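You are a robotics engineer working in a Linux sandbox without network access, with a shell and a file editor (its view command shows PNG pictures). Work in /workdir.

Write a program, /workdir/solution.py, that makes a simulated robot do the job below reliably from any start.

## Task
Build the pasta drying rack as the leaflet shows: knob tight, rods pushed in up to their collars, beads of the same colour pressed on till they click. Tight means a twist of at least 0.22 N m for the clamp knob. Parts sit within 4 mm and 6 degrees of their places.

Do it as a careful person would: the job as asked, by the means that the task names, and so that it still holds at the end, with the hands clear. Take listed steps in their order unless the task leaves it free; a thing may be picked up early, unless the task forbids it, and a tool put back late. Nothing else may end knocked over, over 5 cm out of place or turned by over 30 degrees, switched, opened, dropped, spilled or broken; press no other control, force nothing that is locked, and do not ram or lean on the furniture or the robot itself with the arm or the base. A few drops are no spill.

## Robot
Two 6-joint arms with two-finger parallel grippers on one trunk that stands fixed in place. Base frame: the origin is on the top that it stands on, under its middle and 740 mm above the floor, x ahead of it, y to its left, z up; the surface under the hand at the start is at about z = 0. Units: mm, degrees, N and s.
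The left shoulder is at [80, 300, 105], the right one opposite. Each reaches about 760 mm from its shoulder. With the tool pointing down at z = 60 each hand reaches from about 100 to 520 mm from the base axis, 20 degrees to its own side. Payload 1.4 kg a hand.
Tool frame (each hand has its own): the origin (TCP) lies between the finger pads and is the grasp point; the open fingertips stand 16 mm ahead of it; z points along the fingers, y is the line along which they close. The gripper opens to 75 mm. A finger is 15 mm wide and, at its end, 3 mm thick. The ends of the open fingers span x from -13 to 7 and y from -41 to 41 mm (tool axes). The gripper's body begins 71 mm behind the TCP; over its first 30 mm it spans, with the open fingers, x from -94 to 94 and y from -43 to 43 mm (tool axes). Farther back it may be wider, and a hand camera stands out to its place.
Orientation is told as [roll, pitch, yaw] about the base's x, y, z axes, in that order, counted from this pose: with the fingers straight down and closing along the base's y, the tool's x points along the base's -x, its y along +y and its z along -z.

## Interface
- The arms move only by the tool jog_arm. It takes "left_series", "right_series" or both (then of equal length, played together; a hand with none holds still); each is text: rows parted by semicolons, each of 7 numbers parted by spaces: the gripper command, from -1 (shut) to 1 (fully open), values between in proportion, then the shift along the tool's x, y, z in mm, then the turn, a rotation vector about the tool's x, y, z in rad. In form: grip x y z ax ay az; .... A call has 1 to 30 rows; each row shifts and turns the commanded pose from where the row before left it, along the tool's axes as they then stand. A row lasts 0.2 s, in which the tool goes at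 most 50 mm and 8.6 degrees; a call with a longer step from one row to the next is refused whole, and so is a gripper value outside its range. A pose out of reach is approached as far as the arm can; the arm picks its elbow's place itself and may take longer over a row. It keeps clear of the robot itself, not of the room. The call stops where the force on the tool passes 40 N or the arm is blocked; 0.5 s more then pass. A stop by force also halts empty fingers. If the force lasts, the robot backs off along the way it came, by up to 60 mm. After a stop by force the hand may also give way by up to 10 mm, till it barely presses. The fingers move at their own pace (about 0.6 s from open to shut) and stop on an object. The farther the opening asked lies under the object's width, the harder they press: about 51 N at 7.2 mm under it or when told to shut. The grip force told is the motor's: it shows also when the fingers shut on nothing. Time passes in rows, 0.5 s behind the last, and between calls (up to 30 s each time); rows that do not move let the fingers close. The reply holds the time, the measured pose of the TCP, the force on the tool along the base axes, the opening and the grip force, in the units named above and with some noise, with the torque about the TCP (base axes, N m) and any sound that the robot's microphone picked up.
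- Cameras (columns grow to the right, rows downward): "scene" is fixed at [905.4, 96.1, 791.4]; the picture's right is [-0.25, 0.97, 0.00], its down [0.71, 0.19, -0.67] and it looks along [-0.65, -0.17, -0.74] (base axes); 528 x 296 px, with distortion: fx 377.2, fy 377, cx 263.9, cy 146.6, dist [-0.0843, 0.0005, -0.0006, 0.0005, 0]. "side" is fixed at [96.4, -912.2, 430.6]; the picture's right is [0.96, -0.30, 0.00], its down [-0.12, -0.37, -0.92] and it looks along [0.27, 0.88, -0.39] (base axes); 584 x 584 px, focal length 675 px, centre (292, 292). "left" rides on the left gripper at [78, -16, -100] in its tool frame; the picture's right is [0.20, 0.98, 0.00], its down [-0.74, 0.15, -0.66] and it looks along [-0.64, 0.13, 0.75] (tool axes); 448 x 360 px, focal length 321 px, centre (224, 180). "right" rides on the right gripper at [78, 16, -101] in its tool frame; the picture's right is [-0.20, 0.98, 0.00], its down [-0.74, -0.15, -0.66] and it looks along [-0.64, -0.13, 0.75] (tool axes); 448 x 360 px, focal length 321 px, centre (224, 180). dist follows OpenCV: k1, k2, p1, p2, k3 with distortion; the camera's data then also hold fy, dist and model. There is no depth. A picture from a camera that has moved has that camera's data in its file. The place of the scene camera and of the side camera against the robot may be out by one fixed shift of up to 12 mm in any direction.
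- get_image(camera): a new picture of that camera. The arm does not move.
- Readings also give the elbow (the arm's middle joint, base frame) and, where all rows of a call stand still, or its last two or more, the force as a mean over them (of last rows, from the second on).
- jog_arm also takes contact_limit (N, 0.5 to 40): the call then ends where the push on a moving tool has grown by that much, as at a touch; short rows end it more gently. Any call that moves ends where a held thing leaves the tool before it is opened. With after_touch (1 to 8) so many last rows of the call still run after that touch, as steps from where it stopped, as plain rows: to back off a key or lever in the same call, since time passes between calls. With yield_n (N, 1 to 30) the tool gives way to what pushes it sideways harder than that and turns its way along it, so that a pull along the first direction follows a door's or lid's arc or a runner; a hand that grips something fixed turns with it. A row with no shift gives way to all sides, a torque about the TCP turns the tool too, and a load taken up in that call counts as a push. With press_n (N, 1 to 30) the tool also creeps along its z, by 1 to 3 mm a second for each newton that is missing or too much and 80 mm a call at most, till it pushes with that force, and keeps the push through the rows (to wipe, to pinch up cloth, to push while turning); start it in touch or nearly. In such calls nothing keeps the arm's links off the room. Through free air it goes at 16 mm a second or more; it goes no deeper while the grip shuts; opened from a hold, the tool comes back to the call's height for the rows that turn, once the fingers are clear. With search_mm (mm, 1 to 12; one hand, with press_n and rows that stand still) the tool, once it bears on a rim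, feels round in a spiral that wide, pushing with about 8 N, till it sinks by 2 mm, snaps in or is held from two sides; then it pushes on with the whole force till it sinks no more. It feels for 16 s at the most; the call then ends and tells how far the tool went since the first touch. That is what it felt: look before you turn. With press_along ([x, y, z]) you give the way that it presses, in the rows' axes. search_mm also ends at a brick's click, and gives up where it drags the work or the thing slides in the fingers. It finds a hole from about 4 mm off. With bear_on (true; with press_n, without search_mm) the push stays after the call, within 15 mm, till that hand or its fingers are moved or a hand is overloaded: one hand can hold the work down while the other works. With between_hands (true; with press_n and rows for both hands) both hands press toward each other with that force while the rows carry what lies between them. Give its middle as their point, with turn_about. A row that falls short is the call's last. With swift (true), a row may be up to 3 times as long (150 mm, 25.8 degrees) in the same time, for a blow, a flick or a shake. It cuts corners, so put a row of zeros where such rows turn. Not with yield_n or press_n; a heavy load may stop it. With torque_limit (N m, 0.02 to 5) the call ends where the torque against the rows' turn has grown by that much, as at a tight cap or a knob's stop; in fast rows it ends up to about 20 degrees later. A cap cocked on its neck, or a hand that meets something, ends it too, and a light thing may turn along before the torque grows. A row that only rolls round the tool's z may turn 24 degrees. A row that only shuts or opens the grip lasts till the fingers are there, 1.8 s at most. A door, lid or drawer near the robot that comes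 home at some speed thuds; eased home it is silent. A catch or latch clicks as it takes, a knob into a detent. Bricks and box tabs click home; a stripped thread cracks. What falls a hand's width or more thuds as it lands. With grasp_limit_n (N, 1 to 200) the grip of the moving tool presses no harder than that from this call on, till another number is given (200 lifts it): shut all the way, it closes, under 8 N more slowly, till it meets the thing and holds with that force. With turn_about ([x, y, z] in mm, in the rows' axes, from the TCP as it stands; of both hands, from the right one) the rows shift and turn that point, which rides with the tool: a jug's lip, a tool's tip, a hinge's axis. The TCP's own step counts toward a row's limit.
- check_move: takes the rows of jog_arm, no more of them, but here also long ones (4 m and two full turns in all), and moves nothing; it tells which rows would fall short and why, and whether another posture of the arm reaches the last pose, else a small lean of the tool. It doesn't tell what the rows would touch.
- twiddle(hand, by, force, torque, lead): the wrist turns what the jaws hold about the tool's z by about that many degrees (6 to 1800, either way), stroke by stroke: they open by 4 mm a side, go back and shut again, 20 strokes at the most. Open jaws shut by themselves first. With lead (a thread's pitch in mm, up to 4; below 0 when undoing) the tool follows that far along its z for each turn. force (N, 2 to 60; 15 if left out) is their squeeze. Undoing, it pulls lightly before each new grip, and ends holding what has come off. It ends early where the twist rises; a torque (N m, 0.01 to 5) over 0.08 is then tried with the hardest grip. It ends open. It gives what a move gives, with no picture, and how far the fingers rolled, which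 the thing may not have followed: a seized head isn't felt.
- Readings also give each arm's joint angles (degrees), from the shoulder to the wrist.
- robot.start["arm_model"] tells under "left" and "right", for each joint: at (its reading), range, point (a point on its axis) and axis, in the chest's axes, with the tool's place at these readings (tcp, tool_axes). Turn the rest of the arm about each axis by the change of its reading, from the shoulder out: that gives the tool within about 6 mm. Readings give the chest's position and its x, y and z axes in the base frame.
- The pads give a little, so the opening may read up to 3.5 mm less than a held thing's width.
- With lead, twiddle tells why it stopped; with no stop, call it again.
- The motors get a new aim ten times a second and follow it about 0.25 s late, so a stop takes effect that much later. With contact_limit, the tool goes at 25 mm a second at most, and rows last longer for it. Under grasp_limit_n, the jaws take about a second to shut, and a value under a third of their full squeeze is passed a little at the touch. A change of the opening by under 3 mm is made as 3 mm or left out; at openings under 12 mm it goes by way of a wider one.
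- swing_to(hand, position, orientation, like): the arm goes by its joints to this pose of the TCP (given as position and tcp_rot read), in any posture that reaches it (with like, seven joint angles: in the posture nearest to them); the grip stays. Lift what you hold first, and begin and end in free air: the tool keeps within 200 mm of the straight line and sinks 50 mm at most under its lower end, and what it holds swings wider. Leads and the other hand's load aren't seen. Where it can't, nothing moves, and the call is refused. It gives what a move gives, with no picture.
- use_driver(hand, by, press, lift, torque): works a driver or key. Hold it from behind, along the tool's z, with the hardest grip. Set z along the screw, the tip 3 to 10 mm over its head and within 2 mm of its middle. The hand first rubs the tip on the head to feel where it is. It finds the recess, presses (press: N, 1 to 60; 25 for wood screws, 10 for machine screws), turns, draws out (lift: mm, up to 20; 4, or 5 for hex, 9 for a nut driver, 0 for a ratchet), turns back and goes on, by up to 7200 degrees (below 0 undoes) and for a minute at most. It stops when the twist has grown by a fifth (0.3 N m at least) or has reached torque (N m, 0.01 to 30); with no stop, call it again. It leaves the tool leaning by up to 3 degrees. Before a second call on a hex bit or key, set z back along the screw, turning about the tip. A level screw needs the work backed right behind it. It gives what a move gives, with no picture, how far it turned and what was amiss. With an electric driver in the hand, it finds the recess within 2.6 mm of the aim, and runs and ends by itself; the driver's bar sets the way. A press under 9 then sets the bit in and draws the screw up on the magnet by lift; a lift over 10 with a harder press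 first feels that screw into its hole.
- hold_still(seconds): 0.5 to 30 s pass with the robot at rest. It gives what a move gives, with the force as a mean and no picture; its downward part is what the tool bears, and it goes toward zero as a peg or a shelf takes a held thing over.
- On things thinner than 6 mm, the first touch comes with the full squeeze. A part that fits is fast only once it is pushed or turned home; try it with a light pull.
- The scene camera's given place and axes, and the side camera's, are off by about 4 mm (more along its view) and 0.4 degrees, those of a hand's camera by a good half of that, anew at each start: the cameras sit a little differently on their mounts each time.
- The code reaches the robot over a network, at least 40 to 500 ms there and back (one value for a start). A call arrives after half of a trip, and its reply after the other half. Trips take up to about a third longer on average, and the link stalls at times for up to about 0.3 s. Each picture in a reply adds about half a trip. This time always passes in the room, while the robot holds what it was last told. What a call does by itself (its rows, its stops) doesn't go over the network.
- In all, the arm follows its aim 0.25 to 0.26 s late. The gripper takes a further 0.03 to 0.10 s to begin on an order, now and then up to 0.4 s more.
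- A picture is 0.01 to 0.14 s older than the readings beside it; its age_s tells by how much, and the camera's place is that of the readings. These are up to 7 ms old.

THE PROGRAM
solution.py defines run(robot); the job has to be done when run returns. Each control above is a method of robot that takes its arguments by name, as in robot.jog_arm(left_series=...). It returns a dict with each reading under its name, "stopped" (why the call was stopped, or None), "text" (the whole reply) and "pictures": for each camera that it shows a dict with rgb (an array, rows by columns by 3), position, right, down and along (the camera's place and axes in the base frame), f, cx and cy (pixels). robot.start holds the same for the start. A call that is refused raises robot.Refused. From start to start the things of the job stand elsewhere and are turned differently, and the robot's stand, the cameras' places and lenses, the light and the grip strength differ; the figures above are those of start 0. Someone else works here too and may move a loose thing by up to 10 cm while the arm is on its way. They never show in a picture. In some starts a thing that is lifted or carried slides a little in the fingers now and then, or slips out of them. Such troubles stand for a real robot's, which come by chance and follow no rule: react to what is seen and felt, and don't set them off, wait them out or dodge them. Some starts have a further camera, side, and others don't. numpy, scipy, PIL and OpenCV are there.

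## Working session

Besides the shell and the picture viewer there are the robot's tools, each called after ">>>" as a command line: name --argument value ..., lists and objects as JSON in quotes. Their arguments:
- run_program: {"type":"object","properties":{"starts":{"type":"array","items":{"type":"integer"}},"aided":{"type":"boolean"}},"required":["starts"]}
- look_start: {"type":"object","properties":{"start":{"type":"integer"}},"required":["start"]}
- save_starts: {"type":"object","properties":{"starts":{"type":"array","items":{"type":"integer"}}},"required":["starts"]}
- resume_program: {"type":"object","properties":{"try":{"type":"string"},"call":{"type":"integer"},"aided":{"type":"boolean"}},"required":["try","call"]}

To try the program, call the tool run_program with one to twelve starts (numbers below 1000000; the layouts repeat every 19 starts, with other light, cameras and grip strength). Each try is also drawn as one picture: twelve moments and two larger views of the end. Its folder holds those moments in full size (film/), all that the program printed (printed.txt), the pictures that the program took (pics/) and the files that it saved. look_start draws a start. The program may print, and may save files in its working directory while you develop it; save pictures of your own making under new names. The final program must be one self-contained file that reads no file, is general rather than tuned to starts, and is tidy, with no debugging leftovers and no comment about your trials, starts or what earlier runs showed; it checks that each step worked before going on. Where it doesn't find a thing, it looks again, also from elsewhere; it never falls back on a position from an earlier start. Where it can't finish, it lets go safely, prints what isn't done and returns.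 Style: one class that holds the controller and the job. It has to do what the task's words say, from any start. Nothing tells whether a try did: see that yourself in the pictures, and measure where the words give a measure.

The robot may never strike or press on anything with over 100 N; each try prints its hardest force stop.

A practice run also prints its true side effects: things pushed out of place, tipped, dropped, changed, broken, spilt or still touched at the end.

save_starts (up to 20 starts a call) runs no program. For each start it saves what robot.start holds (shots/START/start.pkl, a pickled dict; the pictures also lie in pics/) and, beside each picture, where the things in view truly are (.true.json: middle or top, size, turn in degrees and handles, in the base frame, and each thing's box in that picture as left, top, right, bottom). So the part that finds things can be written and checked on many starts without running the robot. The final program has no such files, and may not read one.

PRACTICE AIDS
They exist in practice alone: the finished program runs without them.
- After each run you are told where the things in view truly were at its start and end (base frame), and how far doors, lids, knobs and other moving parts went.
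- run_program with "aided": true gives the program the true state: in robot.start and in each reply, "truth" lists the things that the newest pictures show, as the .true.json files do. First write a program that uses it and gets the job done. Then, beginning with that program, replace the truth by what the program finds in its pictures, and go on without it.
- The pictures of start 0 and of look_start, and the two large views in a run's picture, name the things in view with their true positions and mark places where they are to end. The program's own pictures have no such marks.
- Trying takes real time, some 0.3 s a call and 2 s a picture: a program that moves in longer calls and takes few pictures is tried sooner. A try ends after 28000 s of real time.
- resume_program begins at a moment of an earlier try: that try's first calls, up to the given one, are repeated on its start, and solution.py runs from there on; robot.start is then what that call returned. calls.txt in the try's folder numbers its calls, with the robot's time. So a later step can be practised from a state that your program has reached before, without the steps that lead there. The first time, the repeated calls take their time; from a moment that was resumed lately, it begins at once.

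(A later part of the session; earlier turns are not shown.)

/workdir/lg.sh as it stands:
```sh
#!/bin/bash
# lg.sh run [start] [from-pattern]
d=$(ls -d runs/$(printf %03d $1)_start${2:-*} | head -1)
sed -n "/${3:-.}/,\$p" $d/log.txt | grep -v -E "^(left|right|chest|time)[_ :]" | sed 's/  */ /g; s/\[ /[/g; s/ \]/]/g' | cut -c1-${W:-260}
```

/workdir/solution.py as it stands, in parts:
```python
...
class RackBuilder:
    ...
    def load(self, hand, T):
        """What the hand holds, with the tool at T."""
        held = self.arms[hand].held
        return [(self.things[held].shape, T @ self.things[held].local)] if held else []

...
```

```bash
cd /workdir && W=200 ./lg.sh 30 5 "STEP fit_rod_blue" | head -150; ls -la --time-style=full-iso runs/030_start5/ | head -30
```

```text
=== STEP fit_rod_blue t547 cpu45
#286 t552 l 12r d[-55.3 347. -24.2] at[243.7 331.2 205.9] dq[-0.2 1.5 -1. 0.1 -0.5 -1.] F[0.6 -0.6 1.6] M[0.05, 0.0, 0.0] g48.2 
#287 t553 r 1r d[0.1 -0. 0.] at[271.9 -132.8 215.7] dq[0.3 -0. 0.1 -0.3 0.2 0.4] F[0.2 0.3 -0.1] M[0.0, 0.0, -0.03] g30.4 
#288 t556 r 10r d[-2.2 -209.5 -134.2] at[269.7 -342.4 81.4] dq[-0. 0.1 0.3 0.1 0.2 0.1] F[0.6 0.9 0.] M[0.01, -0.02, 0.0] g30.4 
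#289 t556 PIC right
 holder True m0.72 n100 d[-2.4 -0.6 -1.1] [-0.1 0.3 -0.3] -> [342.2 -284.1 -0.3] y1.8 t0.2
 blue rod True m0.90 n223 d[1.5 -0.1 0.8] [0. -0. -0.1] -> [266.7 -286.2 29.3] y1.8 t0.1
#290 t558 r 7r d[-3.5 3.9 -33.6] at[267.6 -338.5 47.9] dq[0.4 0.5 -0.1 0.1 0.1 0.6] F[-0.2 -0.2 1.4] M[0.01, 0.02, -0.02] g30.4 
#291 t558 PIC right
 blue rod True m0.86 n221 d[0.4 -0.3 1.] [-0.2 -0. 0.] -> [266.8 -286.2 29.4] y1.8 t0.1
#292 t560 r 5r d[-1.6 1.8 -16.2] at[267.1 -335.6 31.1] dq[0.5 0.1 0.4 -0.5 -0.2 0.7] F[0.4 0.1 0.9] M[0.03, 0.03, 0.04] g30.4 
#293 t561 r 1r d[0.2 0.3 -0.9] at[267.3 -335.4 30.2] dq[0.7 -0.3 0.3 -0.5 -0.1 1.] F[-0.3 -1.5 -1.] M[0.0, 0.0, 0.01] g30.4 
#294 t562 r 1r d[1. 1.6 0.1] at[268.3 -333.8 30.3] dq[0.4 -0.1 0.1 -0.2 0.1 0.7] F[-1.3 -0.8 -0.7] M[-0.02, -0.01, 0.03] g30.4 
#295 t564 r 1r d[-1.1 -0.1 -0.1] at[267.1 -333.8 30.2] dq[0.4 -0.2 0.2 -0.5 0. 0.3] F[0.1 0.2 -0.4] M[0.0, -0.01, 0.0] g8.9 
#296 t566 r 6r d[-1.3 0.4 28.7] at[265.8 -333.4 58.9] dq[0.4 -0.1 -0.5 0.2 0.1 0.6] F[0.6 0.1 -0.7] M[0.02, -0.02, 0.02] g8.9 
#297 t566 PIC right
 blue rod True m0.86 n71 d[0.1 -1. 0.7] [0.3 -0. 0.1] -> [266.2 -285.6 58.7] y1.7 t0.1
#298 t569 r 9r d[146.8 106. 94.] at[414.3 -226.2 152.9] dq[0.2 0.1 -0.1 -0.1 0.1 0.1] F[2.8 -0.3 1.4] M[-0.04, 0.05, 0.03] g8.9 
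#299 t570 l 1r d[-0. 0. -0.] at[242.2 331.5 206.1] dq[0.2 1.4 -0.9 -0.3 -0.3 -0.9] F[0.6 -0.8 0.4] M[-0.01, 0.03, 0.02] g74.9 
#300 t573 l 12r d[39.3 -376.5 35.] at[281.6 -45. 241.1] dq[-0.1 0.4 -0.4 -0.4 -0.5 -0.7] F[-1. 2.5 -0.6] M[0.02, 0.03, -0.04] g74.9 
#301 t573 PIC left
 beam True m0.75 n82 d[0.6 0.2 0.2] [0.2 0.2 -0.2] -> [314.9 -35.8 151.4] y3.7 t0.6
 blue rod True m0.79 n151 d[1.5 0.1 0.8] [-0.4 -0.2 0.] -> [412.1 -179.6 153.] y4.0 t9.8
#302 t573 PIC right
 post True m0.61 n48 d[-0.2 -0.2 0.] [0.1 -0.1 0.1] -> [313.4 -36.2 8.4] y6.5 t0.3
 blue rod True m0.87 n68 d[-0.1 -0.1 -0.] [0.1 0. -0.] -> [412.7 -178.9 152.6] y3.9 t9.8
#303 t576 r 5r d[-2.1 9.3 -1.3] at[413.6 -215.8 151.8] dq[0.3 0.1 -0. -0.6 -0.2 0.4] F[-1.7 -0.3 -1.] M[-0.03, 0.05, 0.03] g8.9 
#304 t578 r 8r d[-0.8 16. -0.7] at[412.8 -199.7 151.1] dq[0.4 0.1 -0.1 -0.5 0.5 0.8] F[-1.3 -0.7 -0.3] M[0.0, 0.03, -0.02] g8.9 
#305 t578 PIC left
 beam True m0.79 n81 d[-0.1 0.1 0.1] [0.3 0. -0.] -> [314.8 -35.9 151.4] y3.6 t0.5
 blue rod True m0.82 n196 d[0.8 1. -0.3] [-0.3 -0. -0.3] -> [410.1 -153.1 151.] y3.9 t9.4
#306 t578 PIC right
 post True m0.71 n57 d[0.5 -0.3 0.] [0.1 0.2 0.2] -> [313.5 -36.2 8.3] y6.6 t0.3
 blue rod True m0.85 n69 d[-0.2 -0.1 0.] [0.1 0. 0.1] -> [410.4 -151.7 150.4] y4.0 t9.4
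#307 t582 r 7r d[-1.5 11.2 -0.3] at[411.9 -186.8 150.4] dq[0.4 0.2 -0.3 -0.2 0.3 0.4] F[-5.3 -1.5 -3.5] M[0.01, -0.03, 0.06] g8.9 
#308 t582 PIC left
 beam True m0.78 n83 d[0.3 0.1 0.1] [0.1 0.1 0.2] -> [314.9 -36.1 151.4] y3.8 t0.6
 blue rod True m0.79 n185 d[0.7 1. 0.2] [-0.2 -0.1 0.2] -> [409.5 -140.2 150.4] y3.5 t9.5
#309 t582 PIC right
 post True m0.71 n60 d[0.3 -0.4 0.] [0.1 0.2 0.2] -> [313.5 -36.3 8.3] y6.6 t0.3
 blue rod True m0.86 n69 d[-0.2 -0.1 0.] [0. 0. 0.] -> [409.8 -138.5 150.2] y3.7 t9.6
#310 t585 r 9r d[-3.7 30.8 3.] at[408.8 -154. 153.4] dq[1.4 0.8 -0.6 -1.9 -3.5 1.3] F[-0.8 -5.7 -0.8] M[0.06, 0.0, 0.19] g8.9 
#311 t589 r 17r d[6.2 -64.5 -2.7] at[415.1 -218.6 150.7] dq[-0.3 -0.5 0.5 -0.4 -0.5 -0.5] F[1.4 0.7 -0.4] M[-0.01, -0.02, -0.05] g8.9 
#312 t591 r 3r d[-0.5 2. -0.2] at[414.6 -216.6 150.5] dq[0.1 -0.2 0. -0.2 -0.4 0.1] F[-1.8 -0.8 -2.] M[-0.01, -0.03, 0.03] g8.9 
#313 t592 r 2r d[-1.3 1.4 0.2] at[413.3 -215.1 150.7] dq[0.2 0.3 -0.4 0. -0.2 -0.2] F[0.5 -1.2 0.1] M[-0.07, 0.06, 0.02] g8.9 
#314 t594 r 8r d[-0.2 10.4 1.9] at[413.1 -204.7 152.6] dq[0.6 0.4 -0.3 -0.7 -0.6 0.5] F[-1.5 -3.1 -0.6] M[0.1, 0.01, 0.07] g8.9 
#315 t596 r 6r d[2.1 -14.3 -2.1] at[415.2 -219.1 150.5] dq[-0.3 -0.4 0.2 -0.3 -0.5 -0.5] F[1.7 -0.1 0.9] M[-0.01, 0.0, -0.04] g8.9 
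#316 t596 PIC left
 beam True m0.80 n95 d[0.1 -0.1 0.1] [0.2 -0.1 1.6] -> [315. -36.3 151.4] y5.2 t0.6
 blue rod True m0.61 n157 d[0.7 0.8 0.] [0.8 -0.1 -0.2] -> [412.7 -172.1 150.3] y3.6 t9.4
#317 t596 PIC right
 post True m0.51 n50 d[0.1 -0. -0.] [0. 0. 0.] -> [313.5 -36.3 8.3] y6.6 t0.3
 blue rod True m0.82 n72 d[0.2 -0.8 -0.5] [0.5 -0. -0.3] -> [414.1 -172.9 149.7] y3.2 t9.4
#318 t599 r 5r d[0.5 4.6 4.] at[416.8 -214.1 154.5] dq[0.2 0.4 -0.6 0.2 0. -0.1] F[-1.1 0.5 -1.] M[-0.01, -0.02, -0.01] g8.9 
#319 t600 r 2r d[0.2 1.2 0.5] at[416.9 -212.8 154.9] dq[0.3 0.5 -0.6 0.2 0.2 0.3] F[-1.8 -1.2 -1.6] M[0.02, 0.03, 0.01] g8.9 
#320 t601 r 1r d[0. 0. 0.] at[416.9 -212.8 154.9] dq[0.4 0.7 -0.8 0.2 0.3 0.4] F[-0.7 -0.1 -2.4] M[0.0, 0.0, 0.02] g8.9 
#321 t604 r 8r d[0.1 9.7 0.6] at[417.1 -203.1 155.6] dq[0.8 0.5 -0.3 -0.9 -0.7 0.7] F[-1.3 -3.3 -0.1] M[0.15, 0.05, 0.07] g8.9 
#322 t605 r 5r d[2.1 -12.2 -2.6] at[419.1 -215.3 153.] dq[-0.2 -0.3 0. -0.2 -0.3 -0.3] F[1.1 1.6 0.] M[-0.05, -0.01, -0.01] g8.9 
#323 t607 r 3r d[1.5 1.9 -1.9] at[420.6 -213.4 151.1] dq[0.3 0.1 0.1 -0.4 -0.1 0.4] F[0.3 -0.4 -0.4] M[-0.05, -0.03, 0.0] g8.9 
#324 t608 r 2r d[-0.2 1.3 -0.2] at[420.4 -212.1 150.9] dq[0.3 0.1 0.2 -0.4 0.1 0.3] F[0.1 -0.9 0.3] M[-0.02, 0.01, -0.01] g8.9 
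#325 t609 r 2r d[-1. 1. -2.2] at[419.4 -211.2 148.8] dq[0.1 0.1 -0. -0.2 -0. 0.1] F[1.7 -0.1 1.4] M[0.03, 0.04, 0.04] g8.9 
#326 t611 r 7r d[-1.1 11.7 1.9] at[418.3 -199.5 150.7] dq[0.3 0.2 -0.2 -0.6 -0.6 0.4] F[-1.2 -0.3 -0.3] M[-0.1, -0.02, 0.0] g8.9 
#327 t611 PIC left
 beam True m0.79 n106 d[-0.6 0.7 0.1] [-0.1 -0.3 1.] -> [314.5 -35.8 151.4] y6.0 t0.3
 blue rod True m0.81 n198 d[1.2 1. 2.1] [1. -0.2 -0.2] -> [414.8 -153.1 151.1] y5.3 t9.7
#328 t611 PIC right
 post True m0.67 n75 d[0.1 -0.1 0.] [0. -0.1 0.] -> [313.5 -36.4 8.3] y6.6 t0.3
 blue rod True m0.82 n71 d[-0.2 -0.2 0.1] [0.1 0. 0.] -> [415.4 -152.2 150.6] y5.3 t9.7
#329 t615 r 8r d[-2.1 14.8 1.1] at[417.4 -183.4 151.8] dq[0.3 0.2 -0.3 -0.3 -0.1 0.2] F[-1.3 -0.5 -1.5] M[0.0, 0.04, -0.02] g8.9 
#330 t615 PIC left
 beam True m0.78 n115 d[-0.4 -0.1 0.2] [-0.1 0.2 0.5] -> [314.8 -36.1 151.3] y6.5 t0.4
 blue rod True m0.82 n173 d[0.5 0.6 0.3] [-0.1 -0.1 -0.4] -> [413.2 -137.3 151.3] y5.9 t9.5
#331 t615 PIC right
 post True m0.65 n81 d[0.3 -0.1 0.] [0.1 0. 0.1] -> [313.6 -36.4 8.3] y6.7 t0.3
 blue rod True m0.83 n71 d[-0.1 -0.1 0.] [0. 0. 0.] -> [413.4 -136.4 150.9] y6.0 t9.5
#332 t618 r 9r d[-5. 54.2 0.2] at[412.9 -128.1 151.8] dq[0.1 0.1 -0.1 -0.3 -0.2 0.2] F[-2.2 -1.1 -1.5] M[-0.01, -0.02, 0.04] g8.9 
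#333 t620 r 10r d[-5.3 40.8 -0.1] at[407.6 -87.3 151.6] dq[0. 0. 0. 0. 0. 0.] F[-4.2 -3.5 -4.3] M[0.04, -0.04, 0.05] g8.9 right hand out of reach, approached as far as the arm can: row 8 (row 8: the a
#334 t627 r 28r d[17.6 -124.1 -2.8] at[425.2 -211.4 148.8] dq[-0.4 -0.7 0.6 -0.1 -0.1 -0.3] F[-1.1 1. 0.2] M[0.0, -0.04, -0.01] g8.9 
#335 t627 PIC left
 beam True m0.77 n91 d[0.5 0. 0.] [0.1 0.1 -1.3] -> [315.2 -36.2 151.3] y5.3 t0.4
 blue rod True m0.78 n190 d[0.9 0.2 0.7] [-0.1 -0.2 -0.1] -> [420.5 -165.4 149.2] y6.8 t9.6
#336 t627 PIC right
 post True m0.67 n66 d[0.5 -0.2 -0.] [0.1 0. -0.] -> [313.6 -36.5 8.3] y6.7 t0.3
 blue rod True m0.85 n71 d[-0. -0. 0.1] [0.1 0. -0.] -> [420.6 -165.4 149.2] y6.8 t9.5
#337 t630 r 5r d[-5. -0.3 2.5] at[420.8 -211.5 151.9] dq[-0. -0.6 0.7 -0.3 0.5 0.3] F[1.8 0. 0.4] M[0.02, 0.0, 0.05] g8.9 
#338 t631 r 2r d[-0.6 -0.2 -1.1] at[420.1 -211.7 150.8] dq[0.2 -0.6 0.6 -0.2 0.8 0.4] F[2.4 1.3 2.] M[0.02, 0.07, 0.02] g8.9 
#339 t633 r 8r d[-1.8 16.3 0.9] at[418.4 -195.3 151.7] dq[0. -0.3 0.5 -0.4 0.5 0.3] F[-1.1 -1. -0.1] M[-0.03, -0.01, 0.03] g8.9 
#340 t633 PIC left
 beam True m0.77 n91 d[-0.1 1.1 -0.] [-0.3 0. 0.1] -> [314.9 -35.2 151.2] y5.4 t0.5
 blue rod True m0.82 n194 d[0.6 0.6 0.1] [-0.2 -0. -0.2] -> [414.4 -149.1 151.6] y5.5 t9.7
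#341 t633 PIC right
 post True m0.73 n76 d[0.4 -0.3 0.] [0.1 0.1 0.2] -> [313.6 -36.5 8.3] y6.7 t0.3
 blue rod True m0.82 n71 d[-0.1 -0.1 0.1] [0. 0. 0.] -> [415. -148.3 151.3] y5.6 t9.7
#342 t636 r 7r d[-2.1 14.1 0.9] at[417.1 -180.1 152.5] dq[-0. -0.5 0.9 -0.8 0.3 0.2] F[2.1 0.4 0.9] M[0.01, 0.05, 0.09] g8.9 
#343 t636 PIC left
 beam True m0.79 n98 d[-0.3 -0.6 0.1] [0.1 0. 0.6] -> [315.1 -35.9 151.1] y5.9 t0.4
 blue rod True m0.81 n156 d[0.2 0.7 -0.1] [-0.1 -0. -0.1] -> [412.9 -133.9 151.9] y5.7 t9.6
#344 t636 PIC right
 post True m0.73 n84 d[0.4 -0.4 0.] [0.1 0.1 0.4] -> [313.7 -36.5 8.3] y6.8 t0.3
 blue rod True m0.83 n71 d[-0.1 -0.1 0.2] [0. 0. 0.] -> [413.4 -132.8 151.4] y5.8 t9.6
#345 t640 r 9r d[-5.7 51.3 -0.9] at[412. -127.4 151.2] dq[0. -0. -0. 0.2 0.2 0.3] F[-4.8 -3. -3.3] M[-0.01, -0.02, 0.09] g8.9 
#346 t642 r 9r d[-4.7 40.7 0.6] at[407.3 -86.7 151.7] dq[0. 0. 0. 0. 0. 0.] F[-2. -2.4 -2.] M[0.01, -0.03, 0.03] g8.9 right hand out of reach, approached as far as the arm can: row 7 (row 7: the arm w
#347 t649 r 29r d[14. -127.6 -1.6] at[421.3 -214.2 150.1] dq[-0.4 -0.6 0.4 0.2 -0.3 -0.4] F[0.8 1.8 -0.5] M[-0.03, -0.02, -0.04] g8.9 
#348 t650 r 3r d[0.6 2.4 1.2] at[421.8 -211.8 151.3] dq[0.1 -0.2 0.3 -0.4 -0.1 0.2] F[-1.9 -0.6 -0.7] M[-0.04, -0.01, 0.01] g8.9 
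#349 t652 r 8r d[-1.7 17.2 -0.2] at[420.2 -194.6 151.1] dq[-0.1 -0.1 0. -0.4 -0.1 0.] F[-0.1 -1. -0.9] M[0.02, 0.02, 0.07] g8.9 
#350 t652 PIC left
 beam True m0.71 n94 d[0.3 2.1 -0.] [-0.5 0. -0.3] -> [315.1 -34. 151.1] y5.6 t0.6
 blue rod True m0.80 n189 d[0.9 0.8 0.2] [-0.1 -0.1 -0.2] -> [416.1 -148.2 150.9] y6.0 t9.9
#351 t652 PIC right
 post True m0.74 n75 d[0.5 -0.3 -0.] [0.1 0.1 0.2] -> [313.7 -36.5 8.3] y6.8 t0.3
 blue rod True m0.84 n71 d[-0.1 -0.1 0.1] [0. 0. -0.] -> [416.6 -147.3 150.6] y6.1 t9.8
#352 t656 r 7r d[-3. 3.2 2.5] at[418.1 -190. 153.7] dq[0.8 0.6 -0.4 -0.4 -1.3 0.6] F[-2.4 -3.9 -2.] M[0.17, -0.02, 0.07] g8.9 
#353 t658 r 8r d[4.2 -23.6 -3.2] at[422.3 -213.6 150.5] dq[-0.2 -0.5 0.3 -0.1 -0.2 -0.3] F[0.1 0.4 -0.6] M[-0.01, -0.01, -0.02] g8.9 
#354 t658 PIC left
 beam True m0.80 n90 d[-0.6 -2.5 0.1] [0.4 -0. -0.1] -> [315.4 -36.6 150.8] y5.5 t0.5
 blue rod True m0.78 n188 d[0.6 0.3 0.3] [0.5 -0.1 -0.2] -> [418.2 -167.4 150.4] y5.7 t9.6
#355 t658 PIC right
 post True m0.67 n61 d[0.6 -0.1 -0.] [0. 0.2 0.3] -> [313.8 -36.6 8.3] y6.8 t0.3
 blue rod True m0.84 n69 d[0.1 -0.2 -0.2] [0.2 -0. -0.2] -> [418.7 -167.4 150.] y5.7 t9.6
#356 t660 r 2r d[-2.6 0.2 -0.3] at[420.3 -213.1 150.2] dq[0.1 -0.4 -0. 0.3 -0.1 0.3] F[-1.8 -1. -1.7] M[-0.03, -0.04, 0.03] g8.9 
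#357 t661 r 2r d[1. 0.6 2.1] at[421.4 -212.5 152.4] dq[0.2 -0.1 0.1 -0. 0. 0.4] F[-3.5 -2. -4.] M[0.03, -0.01, 0.02] g8.9 
#358 t664 r 8r d[-2.3 14.5 -0.7] at[419.1 -198. 151.7] dq[0.2 0.1 -0.2 -0.3 -0.1 0.1] F[-0.6 -0.5 -1.1] M[-0.02, 0.01, 0.02] g8.9 
#359 t664 PIC left
 beam True m0.78 n113 d[-0.1 0.1 0.2] [0.1 -0. 0.9] -> [315.4 -36.6 150.9] y6.4 t0.5
 blue rod True m0.80 n199 d[0.8 0.6 0.4] [0.2 -0.1 -0.3] -> [415.5 -151.6 151.6] y5.2 t9.7
#360 t664 PIC right
 post True m0.69 n74 d[0. -0.2 0.] [0.1 0. 0.1] -> [313.7 -36.6 8.3] y6.9 t0.3
 blue rod True m0.81 n69 d[0. -0.2 -0.1] [0.1 0. -0.1] -> [415.8 -150.7 151.4] y5.3 t9.7
#361 t667 r 8r d[0.1 7.1 1.7] at[419.9 -189.6 153.7] dq[0.7 0.2 0.2 -1.2 -1.6 0.2] F[-0.4 -3.9 -0.6] M[0.09, 0.03, 0.02] g8.9 
#362 t670 r 8r d[5.9 -24.4 -2.6] at[425.8 -214. 151.1] dq[-0.4 -1. 1.1 -0.8 -0.5 -0.5] F[0.8 0.5 0.9] M[-0.02, 0.03, -0.01] g8.9 
#363 t671 r 3r d[-0.3 2.5 -0.6] at[425.5 -211.4 150.5] dq[-0.1 -0.8 0.7 -0.5 -0.5 0.] F[1.9 -0.1 -0.1] M[-0.04, 0.03, 0.04] g8.9 
#364 t672 r 3r d[-1.1 1.7 1.] at[424.4 -209.7 151.4] dq[-0. -0.4 0.2 -0.1 -0.2 -0.3] F[1.6 0.8 1.3] M[-0.02, 0.04, -0.02] g8.9 
#365 t674 r 7r d[-3. 13.2 -0.5] at[421.3 -196.5 150.9] dq[-0. 0.1 -0.5 0.1 -0.2 0.1] F[-5.1 -1.9 -3.1] M[-0.02, -0.03, 0.04] g8.9 
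#366 t674 PIC left
 beam True m0.80 n114 d[-0.6 0.2 0.3] [0.1 -0. 0.5] -> [315.8 -36.6 150.7] y6.9 t0.4
 blue rod True m0.81 n190 d[0.9 0.4 0.6] [0.5 -0.1 -0.3] -> [416.9 -150.2 151.] y6.4 t9.7
#367 t674 PIC right
 post True m0.68 n72 d[0.3 -0.1 -0.] [0. -0. -0.] -> [313.7 -36.6 8.3] y6.9 t0.3
 blue rod True m0.82 n70 d[0. -0.3 -0.2] [0.2 -0. -0.1] -> [417.4 -149.3 150.6] y6.5 t9.7
#368 t678 r 7r d[-2.3 12.7 -0.3] at[420. -182.5 150.8] dq[-0. 0. -0.2 -0.5 -0.7 0.1] F[-0.3 -1.9 -1.] M[-0.08, 0.0, 0.03] g8.9 
#369 t678 PIC left
 beam True m0.75 n116 d[-0.6 0.6 0.3] [-0.1 -0.1 0.3] -> [315.5 -36.3 150.6] y7.2 t0.3
 blue rod True m0.80 n155 d[0.2 0.1 0.3] [0.2 -0. -0.4] -> [415. -136.5 150.5] y6.7 t9.5
#370 t678 PIC right
 post True m0.66 n78 d[0.3 -0.1 -0.] [0. 0.1 0.2] -> [313.8 -36.6 8.3] y6.9 t0.3
 blue rod True m0.82 n70 d[-0. -0.2 -0.1] [0.2 -0. -0.1] -> [415.6 -135.8 150.] y6.9 t9.5
#371 t681 r 10r d[-7.1 54.2 -0.1] at[413.8 -127.5 150.5] dq[0. -0.2 0. -0.3 -0.1 -0.1] F[-4.5 -2.4 -3.9] M[0.03, -0.06, 0.02] g8.9 
#372 t684 r 10r d[-5.3 43. 0.2] at[408.5 -84.5 150.7] dq[0. 0. 0. 0. 0. 0.] F[-0.7 -1.8 -1.] M[0.01, 0.0, 0.03] g8.9 right hand out of reach, approached as far as the arm can: row 8 (row 8: the arm wo
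#373 t690 r 29r d[18.3 -129. 0.4] at[426.8 -213.6 151.] dq[-0.2 -0.7 0.5 -0.1 -0.2 -0.4] F[2.2 1.4 -0.1] M[-0.03, -0.01, -0.04] g8.9 
#374 t690 PIC left
total 32136
drwxr-xr-x  4 agent agent     4096 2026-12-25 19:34:12.270390320 +0000 .
drwxr-xr-x 44 agent agent     4096 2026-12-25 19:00:17.262481710 +0000 ..
-rw-r--r--  1 agent agent    14903 1970-01-01 00:00:00.000000000 +0000 calls.txt
-rw-r--r--  1 agent agent  1222702 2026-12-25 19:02:46.531768697 +0000 ck_fit_beam.pkl
-rw-r--r--  1 agent agent  1222721 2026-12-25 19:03:55.611332477 +0000 ck_fit_disc.pkl
-rw-r--r--  1 agent agent  1222742 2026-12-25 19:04:48.538271955 +0000 ck_fit_knob.pkl
-rw-r--r--  1 agent agent  1222679 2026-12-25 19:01:38.347494630 +0000 ck_fit_post.pkl
-rw-r--r--  1 agent agent  1222779 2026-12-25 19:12:17.965300204 +0000 ck_fit_rod_blue.pkl
-rw-r--r--  1 agent agent  1222745 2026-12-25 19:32:28.713561737 +0000 ck_park_left.pkl
-rw-r--r--  1 agent agent  1222760 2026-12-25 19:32:38.657095148 +0000 ck_park_right.pkl
-rw-r--r--  1 agent agent  1219433 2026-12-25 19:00:18.482481655 +0000 ck_survey.pkl
-rw-r--r--  1 agent agent  1222761 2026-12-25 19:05:28.052544970 +0000 ck_tighten_knob.pkl
drwxr-xr-x  2 agent agent     4096 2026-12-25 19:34:12.178390324 +0000 film
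-rw-r--r--  1 agent agent  1352768 1970-01-01 00:00:00.000000000 +0000 film.png
-rw-r--r--  1 agent agent 20232143 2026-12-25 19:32:49.026394058 +0000 log.pkl
-rw-r--r--  1 agent agent   137791 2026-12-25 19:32:48.886394065 +0000 log.txt
drwxr-xr-x  2 agent agent    20480 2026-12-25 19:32:28.409825249 +0000 pics
-rw-r--r--  1 agent agent      273 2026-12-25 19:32:49.030394058 +0000 printed.txt
-rw-r--r--  1 agent agent   104496 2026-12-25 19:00:17.269255807 +0000 solution.py
```

```bash
cd /workdir && ls -la --time-style=full-iso runs/007_start*/log.txt runs/007_start*/solution.py runs/008_start*/log.txt runs/008_start*/solution.py| cut -c25-; ls -d --time-style=full-iso -l runs/007_start*/pics | cut -c25-; python3 - <<'E'
import pickle,collections
L=pickle.load(open('/workdir/runs/030_start5/log.pkl','rb'))
C=collections.Counter()
for c in L['calls']:
    for l in c[3]['text'].split('\n'):
        if 'reach' in l or 'stop' in l.lower(): print(c[0],l[:400])
E
ps aux --sort=-%cpu | head -5
```

```text
  1339 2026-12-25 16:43:15.394850945 +0000 runs/007_start0/log.txt
 53281 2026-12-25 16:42:36.686928155 +0000 runs/007_start0/solution.py
  1348 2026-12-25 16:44:05.782848682 +0000 runs/007_start13/log.txt
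 53281 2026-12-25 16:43:26.474792276 +0000 runs/007_start13/solution.py
  1350 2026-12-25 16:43:18.038850826 +0000 runs/007_start16/log.txt
 53281 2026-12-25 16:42:36.959395487 +0000 runs/007_start16/solution.py
  1346 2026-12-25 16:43:17.534850849 +0000 runs/007_start18/log.txt
 53281 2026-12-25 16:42:38.200195670 +0000 runs/007_start18/solution.py
  1346 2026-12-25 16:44:19.698848057 +0000 runs/007_start3/log.txt
 53281 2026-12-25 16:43:42.736137917 +0000 runs/007_start3/solution.py
  1359 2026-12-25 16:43:25.550850489 +0000 runs/007_start4/log.txt
 53281 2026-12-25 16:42:38.382201444 +0000 runs/007_start4/solution.py
  1347 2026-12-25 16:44:08.910848541 +0000 runs/007_start9/log.txt
 53281 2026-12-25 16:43:26.909155607 +0000 runs/007_start9/solution.py
  4167 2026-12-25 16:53:22.534823679 +0000 runs/008_start19/log.txt
 59391 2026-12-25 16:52:34.950815538 +0000 runs/008_start19/solution.py
  4513 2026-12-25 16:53:23.142823651 +0000 runs/008_start22/log.txt
 59391 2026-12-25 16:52:34.539741741 +0000 runs/008_start22/solution.py
  4857 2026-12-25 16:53:18.702823851 +0000 runs/008_start23/log.txt
 59391 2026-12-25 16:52:34.824071764 +0000 runs/008_start23/solution.py
  2079 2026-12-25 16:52:50.362825124 +0000 runs/008_start28/log.txt
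 59391 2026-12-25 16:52:32.422380493 +0000 runs/008_start28/solution.py
 4096 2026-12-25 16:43:15.360419561 +0000 runs/007_start0/pics
 4096 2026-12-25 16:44:05.757154088 +0000 runs/007_start13/pics
 4096 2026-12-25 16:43:17.985995183 +0000 runs/007_start16/pics
 4096 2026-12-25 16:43:17.506822792 +0000 runs/007_start18/pics
 4096 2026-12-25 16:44:19.662366804 +0000 runs/007_start3/pics
 4096 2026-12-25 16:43:25.508604643 +0000 runs/007_start4/pics
 4096 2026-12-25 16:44:08.877813377 +0000 runs/007_start9/pics
258 stopped in row 4 (left hand): the torque grew by the amount asked; the commanded pose is now the measured one
333 right hand out of reach, approached as far as the arm can: row 8 (row 8: the arm would meet the other arm; short by 7.0 mm and 0.0 degrees)
346 right hand out of reach, approached as far as the arm can: row 7 (row 7: the arm would meet the other arm; short by 6.0 mm and 0.0 degrees)
372 right hand out of reach, approached as far as the arm can: row 8 (row 8: the arm would meet the other arm; short by 5.0 mm and 0.0 degrees)
407 right hand out of reach, approached as far as the arm can: row 9 (row 9: the arm would meet the other arm; short by 5.0 mm and 0.0 degrees)
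456 right hand out of reach, approached as far as the arm can: row 9 (row 9: the arm would meet the other arm; short by 4.0 mm and 0.0 degrees)
466 right hand out of reach, approached as far as the arm can: row 8 (row 8: the arm would meet the other arm; short by 5.0 mm and 0.0 degrees)
499 right hand out of reach, approached as far as the arm can: row 9 (row 9: the arm would meet the other arm; short by 4.0 mm and 0.0 degrees)
540 right hand out of reach, approached as far as the arm can: row 7 (row 7: the arm would meet the other arm; short by 5.0 mm and 0.0 degrees)
600 right hand out of reach, approached as far as the arm can: row 8 (row 8: the arm would meet the other arm; short by 5.0 mm and 0.0 degrees)
642 right hand out of reach, approached as far as the arm can: row 9 (row 9: the arm would meet the other arm; short by 5.0 mm and 0.0 degrees)
663 right hand out of reach, approached as far as the arm can: row 9 (row 9: the arm would meet the other arm; short by 5.0 mm and 0.0 degrees)
675 right hand out of reach, approached as far as the arm can: row 8 (row 8: the arm would meet the other arm; short by 3.0 mm and 0.0 degrees)
USER       PID %CPU %MEM    VSZ   RSS TTY      STAT START   TIME COMMAND
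root       677  0.3  0.0      0     0 ?        I    15:51   0:42 [kdamond.0]
root         1  0.2  0.3  66192 13720 ?        S<Ll 15:51   0:39 /process_api --firecracker-init --addr 0.0.0.0:2024 --max-ws-buffer-size 32768 --block-local-connections --log-vsock-port 5002 --control-vsock-port 5001 --listen-vsock-port 2024 --tcp-readiness-only --auth-required
```

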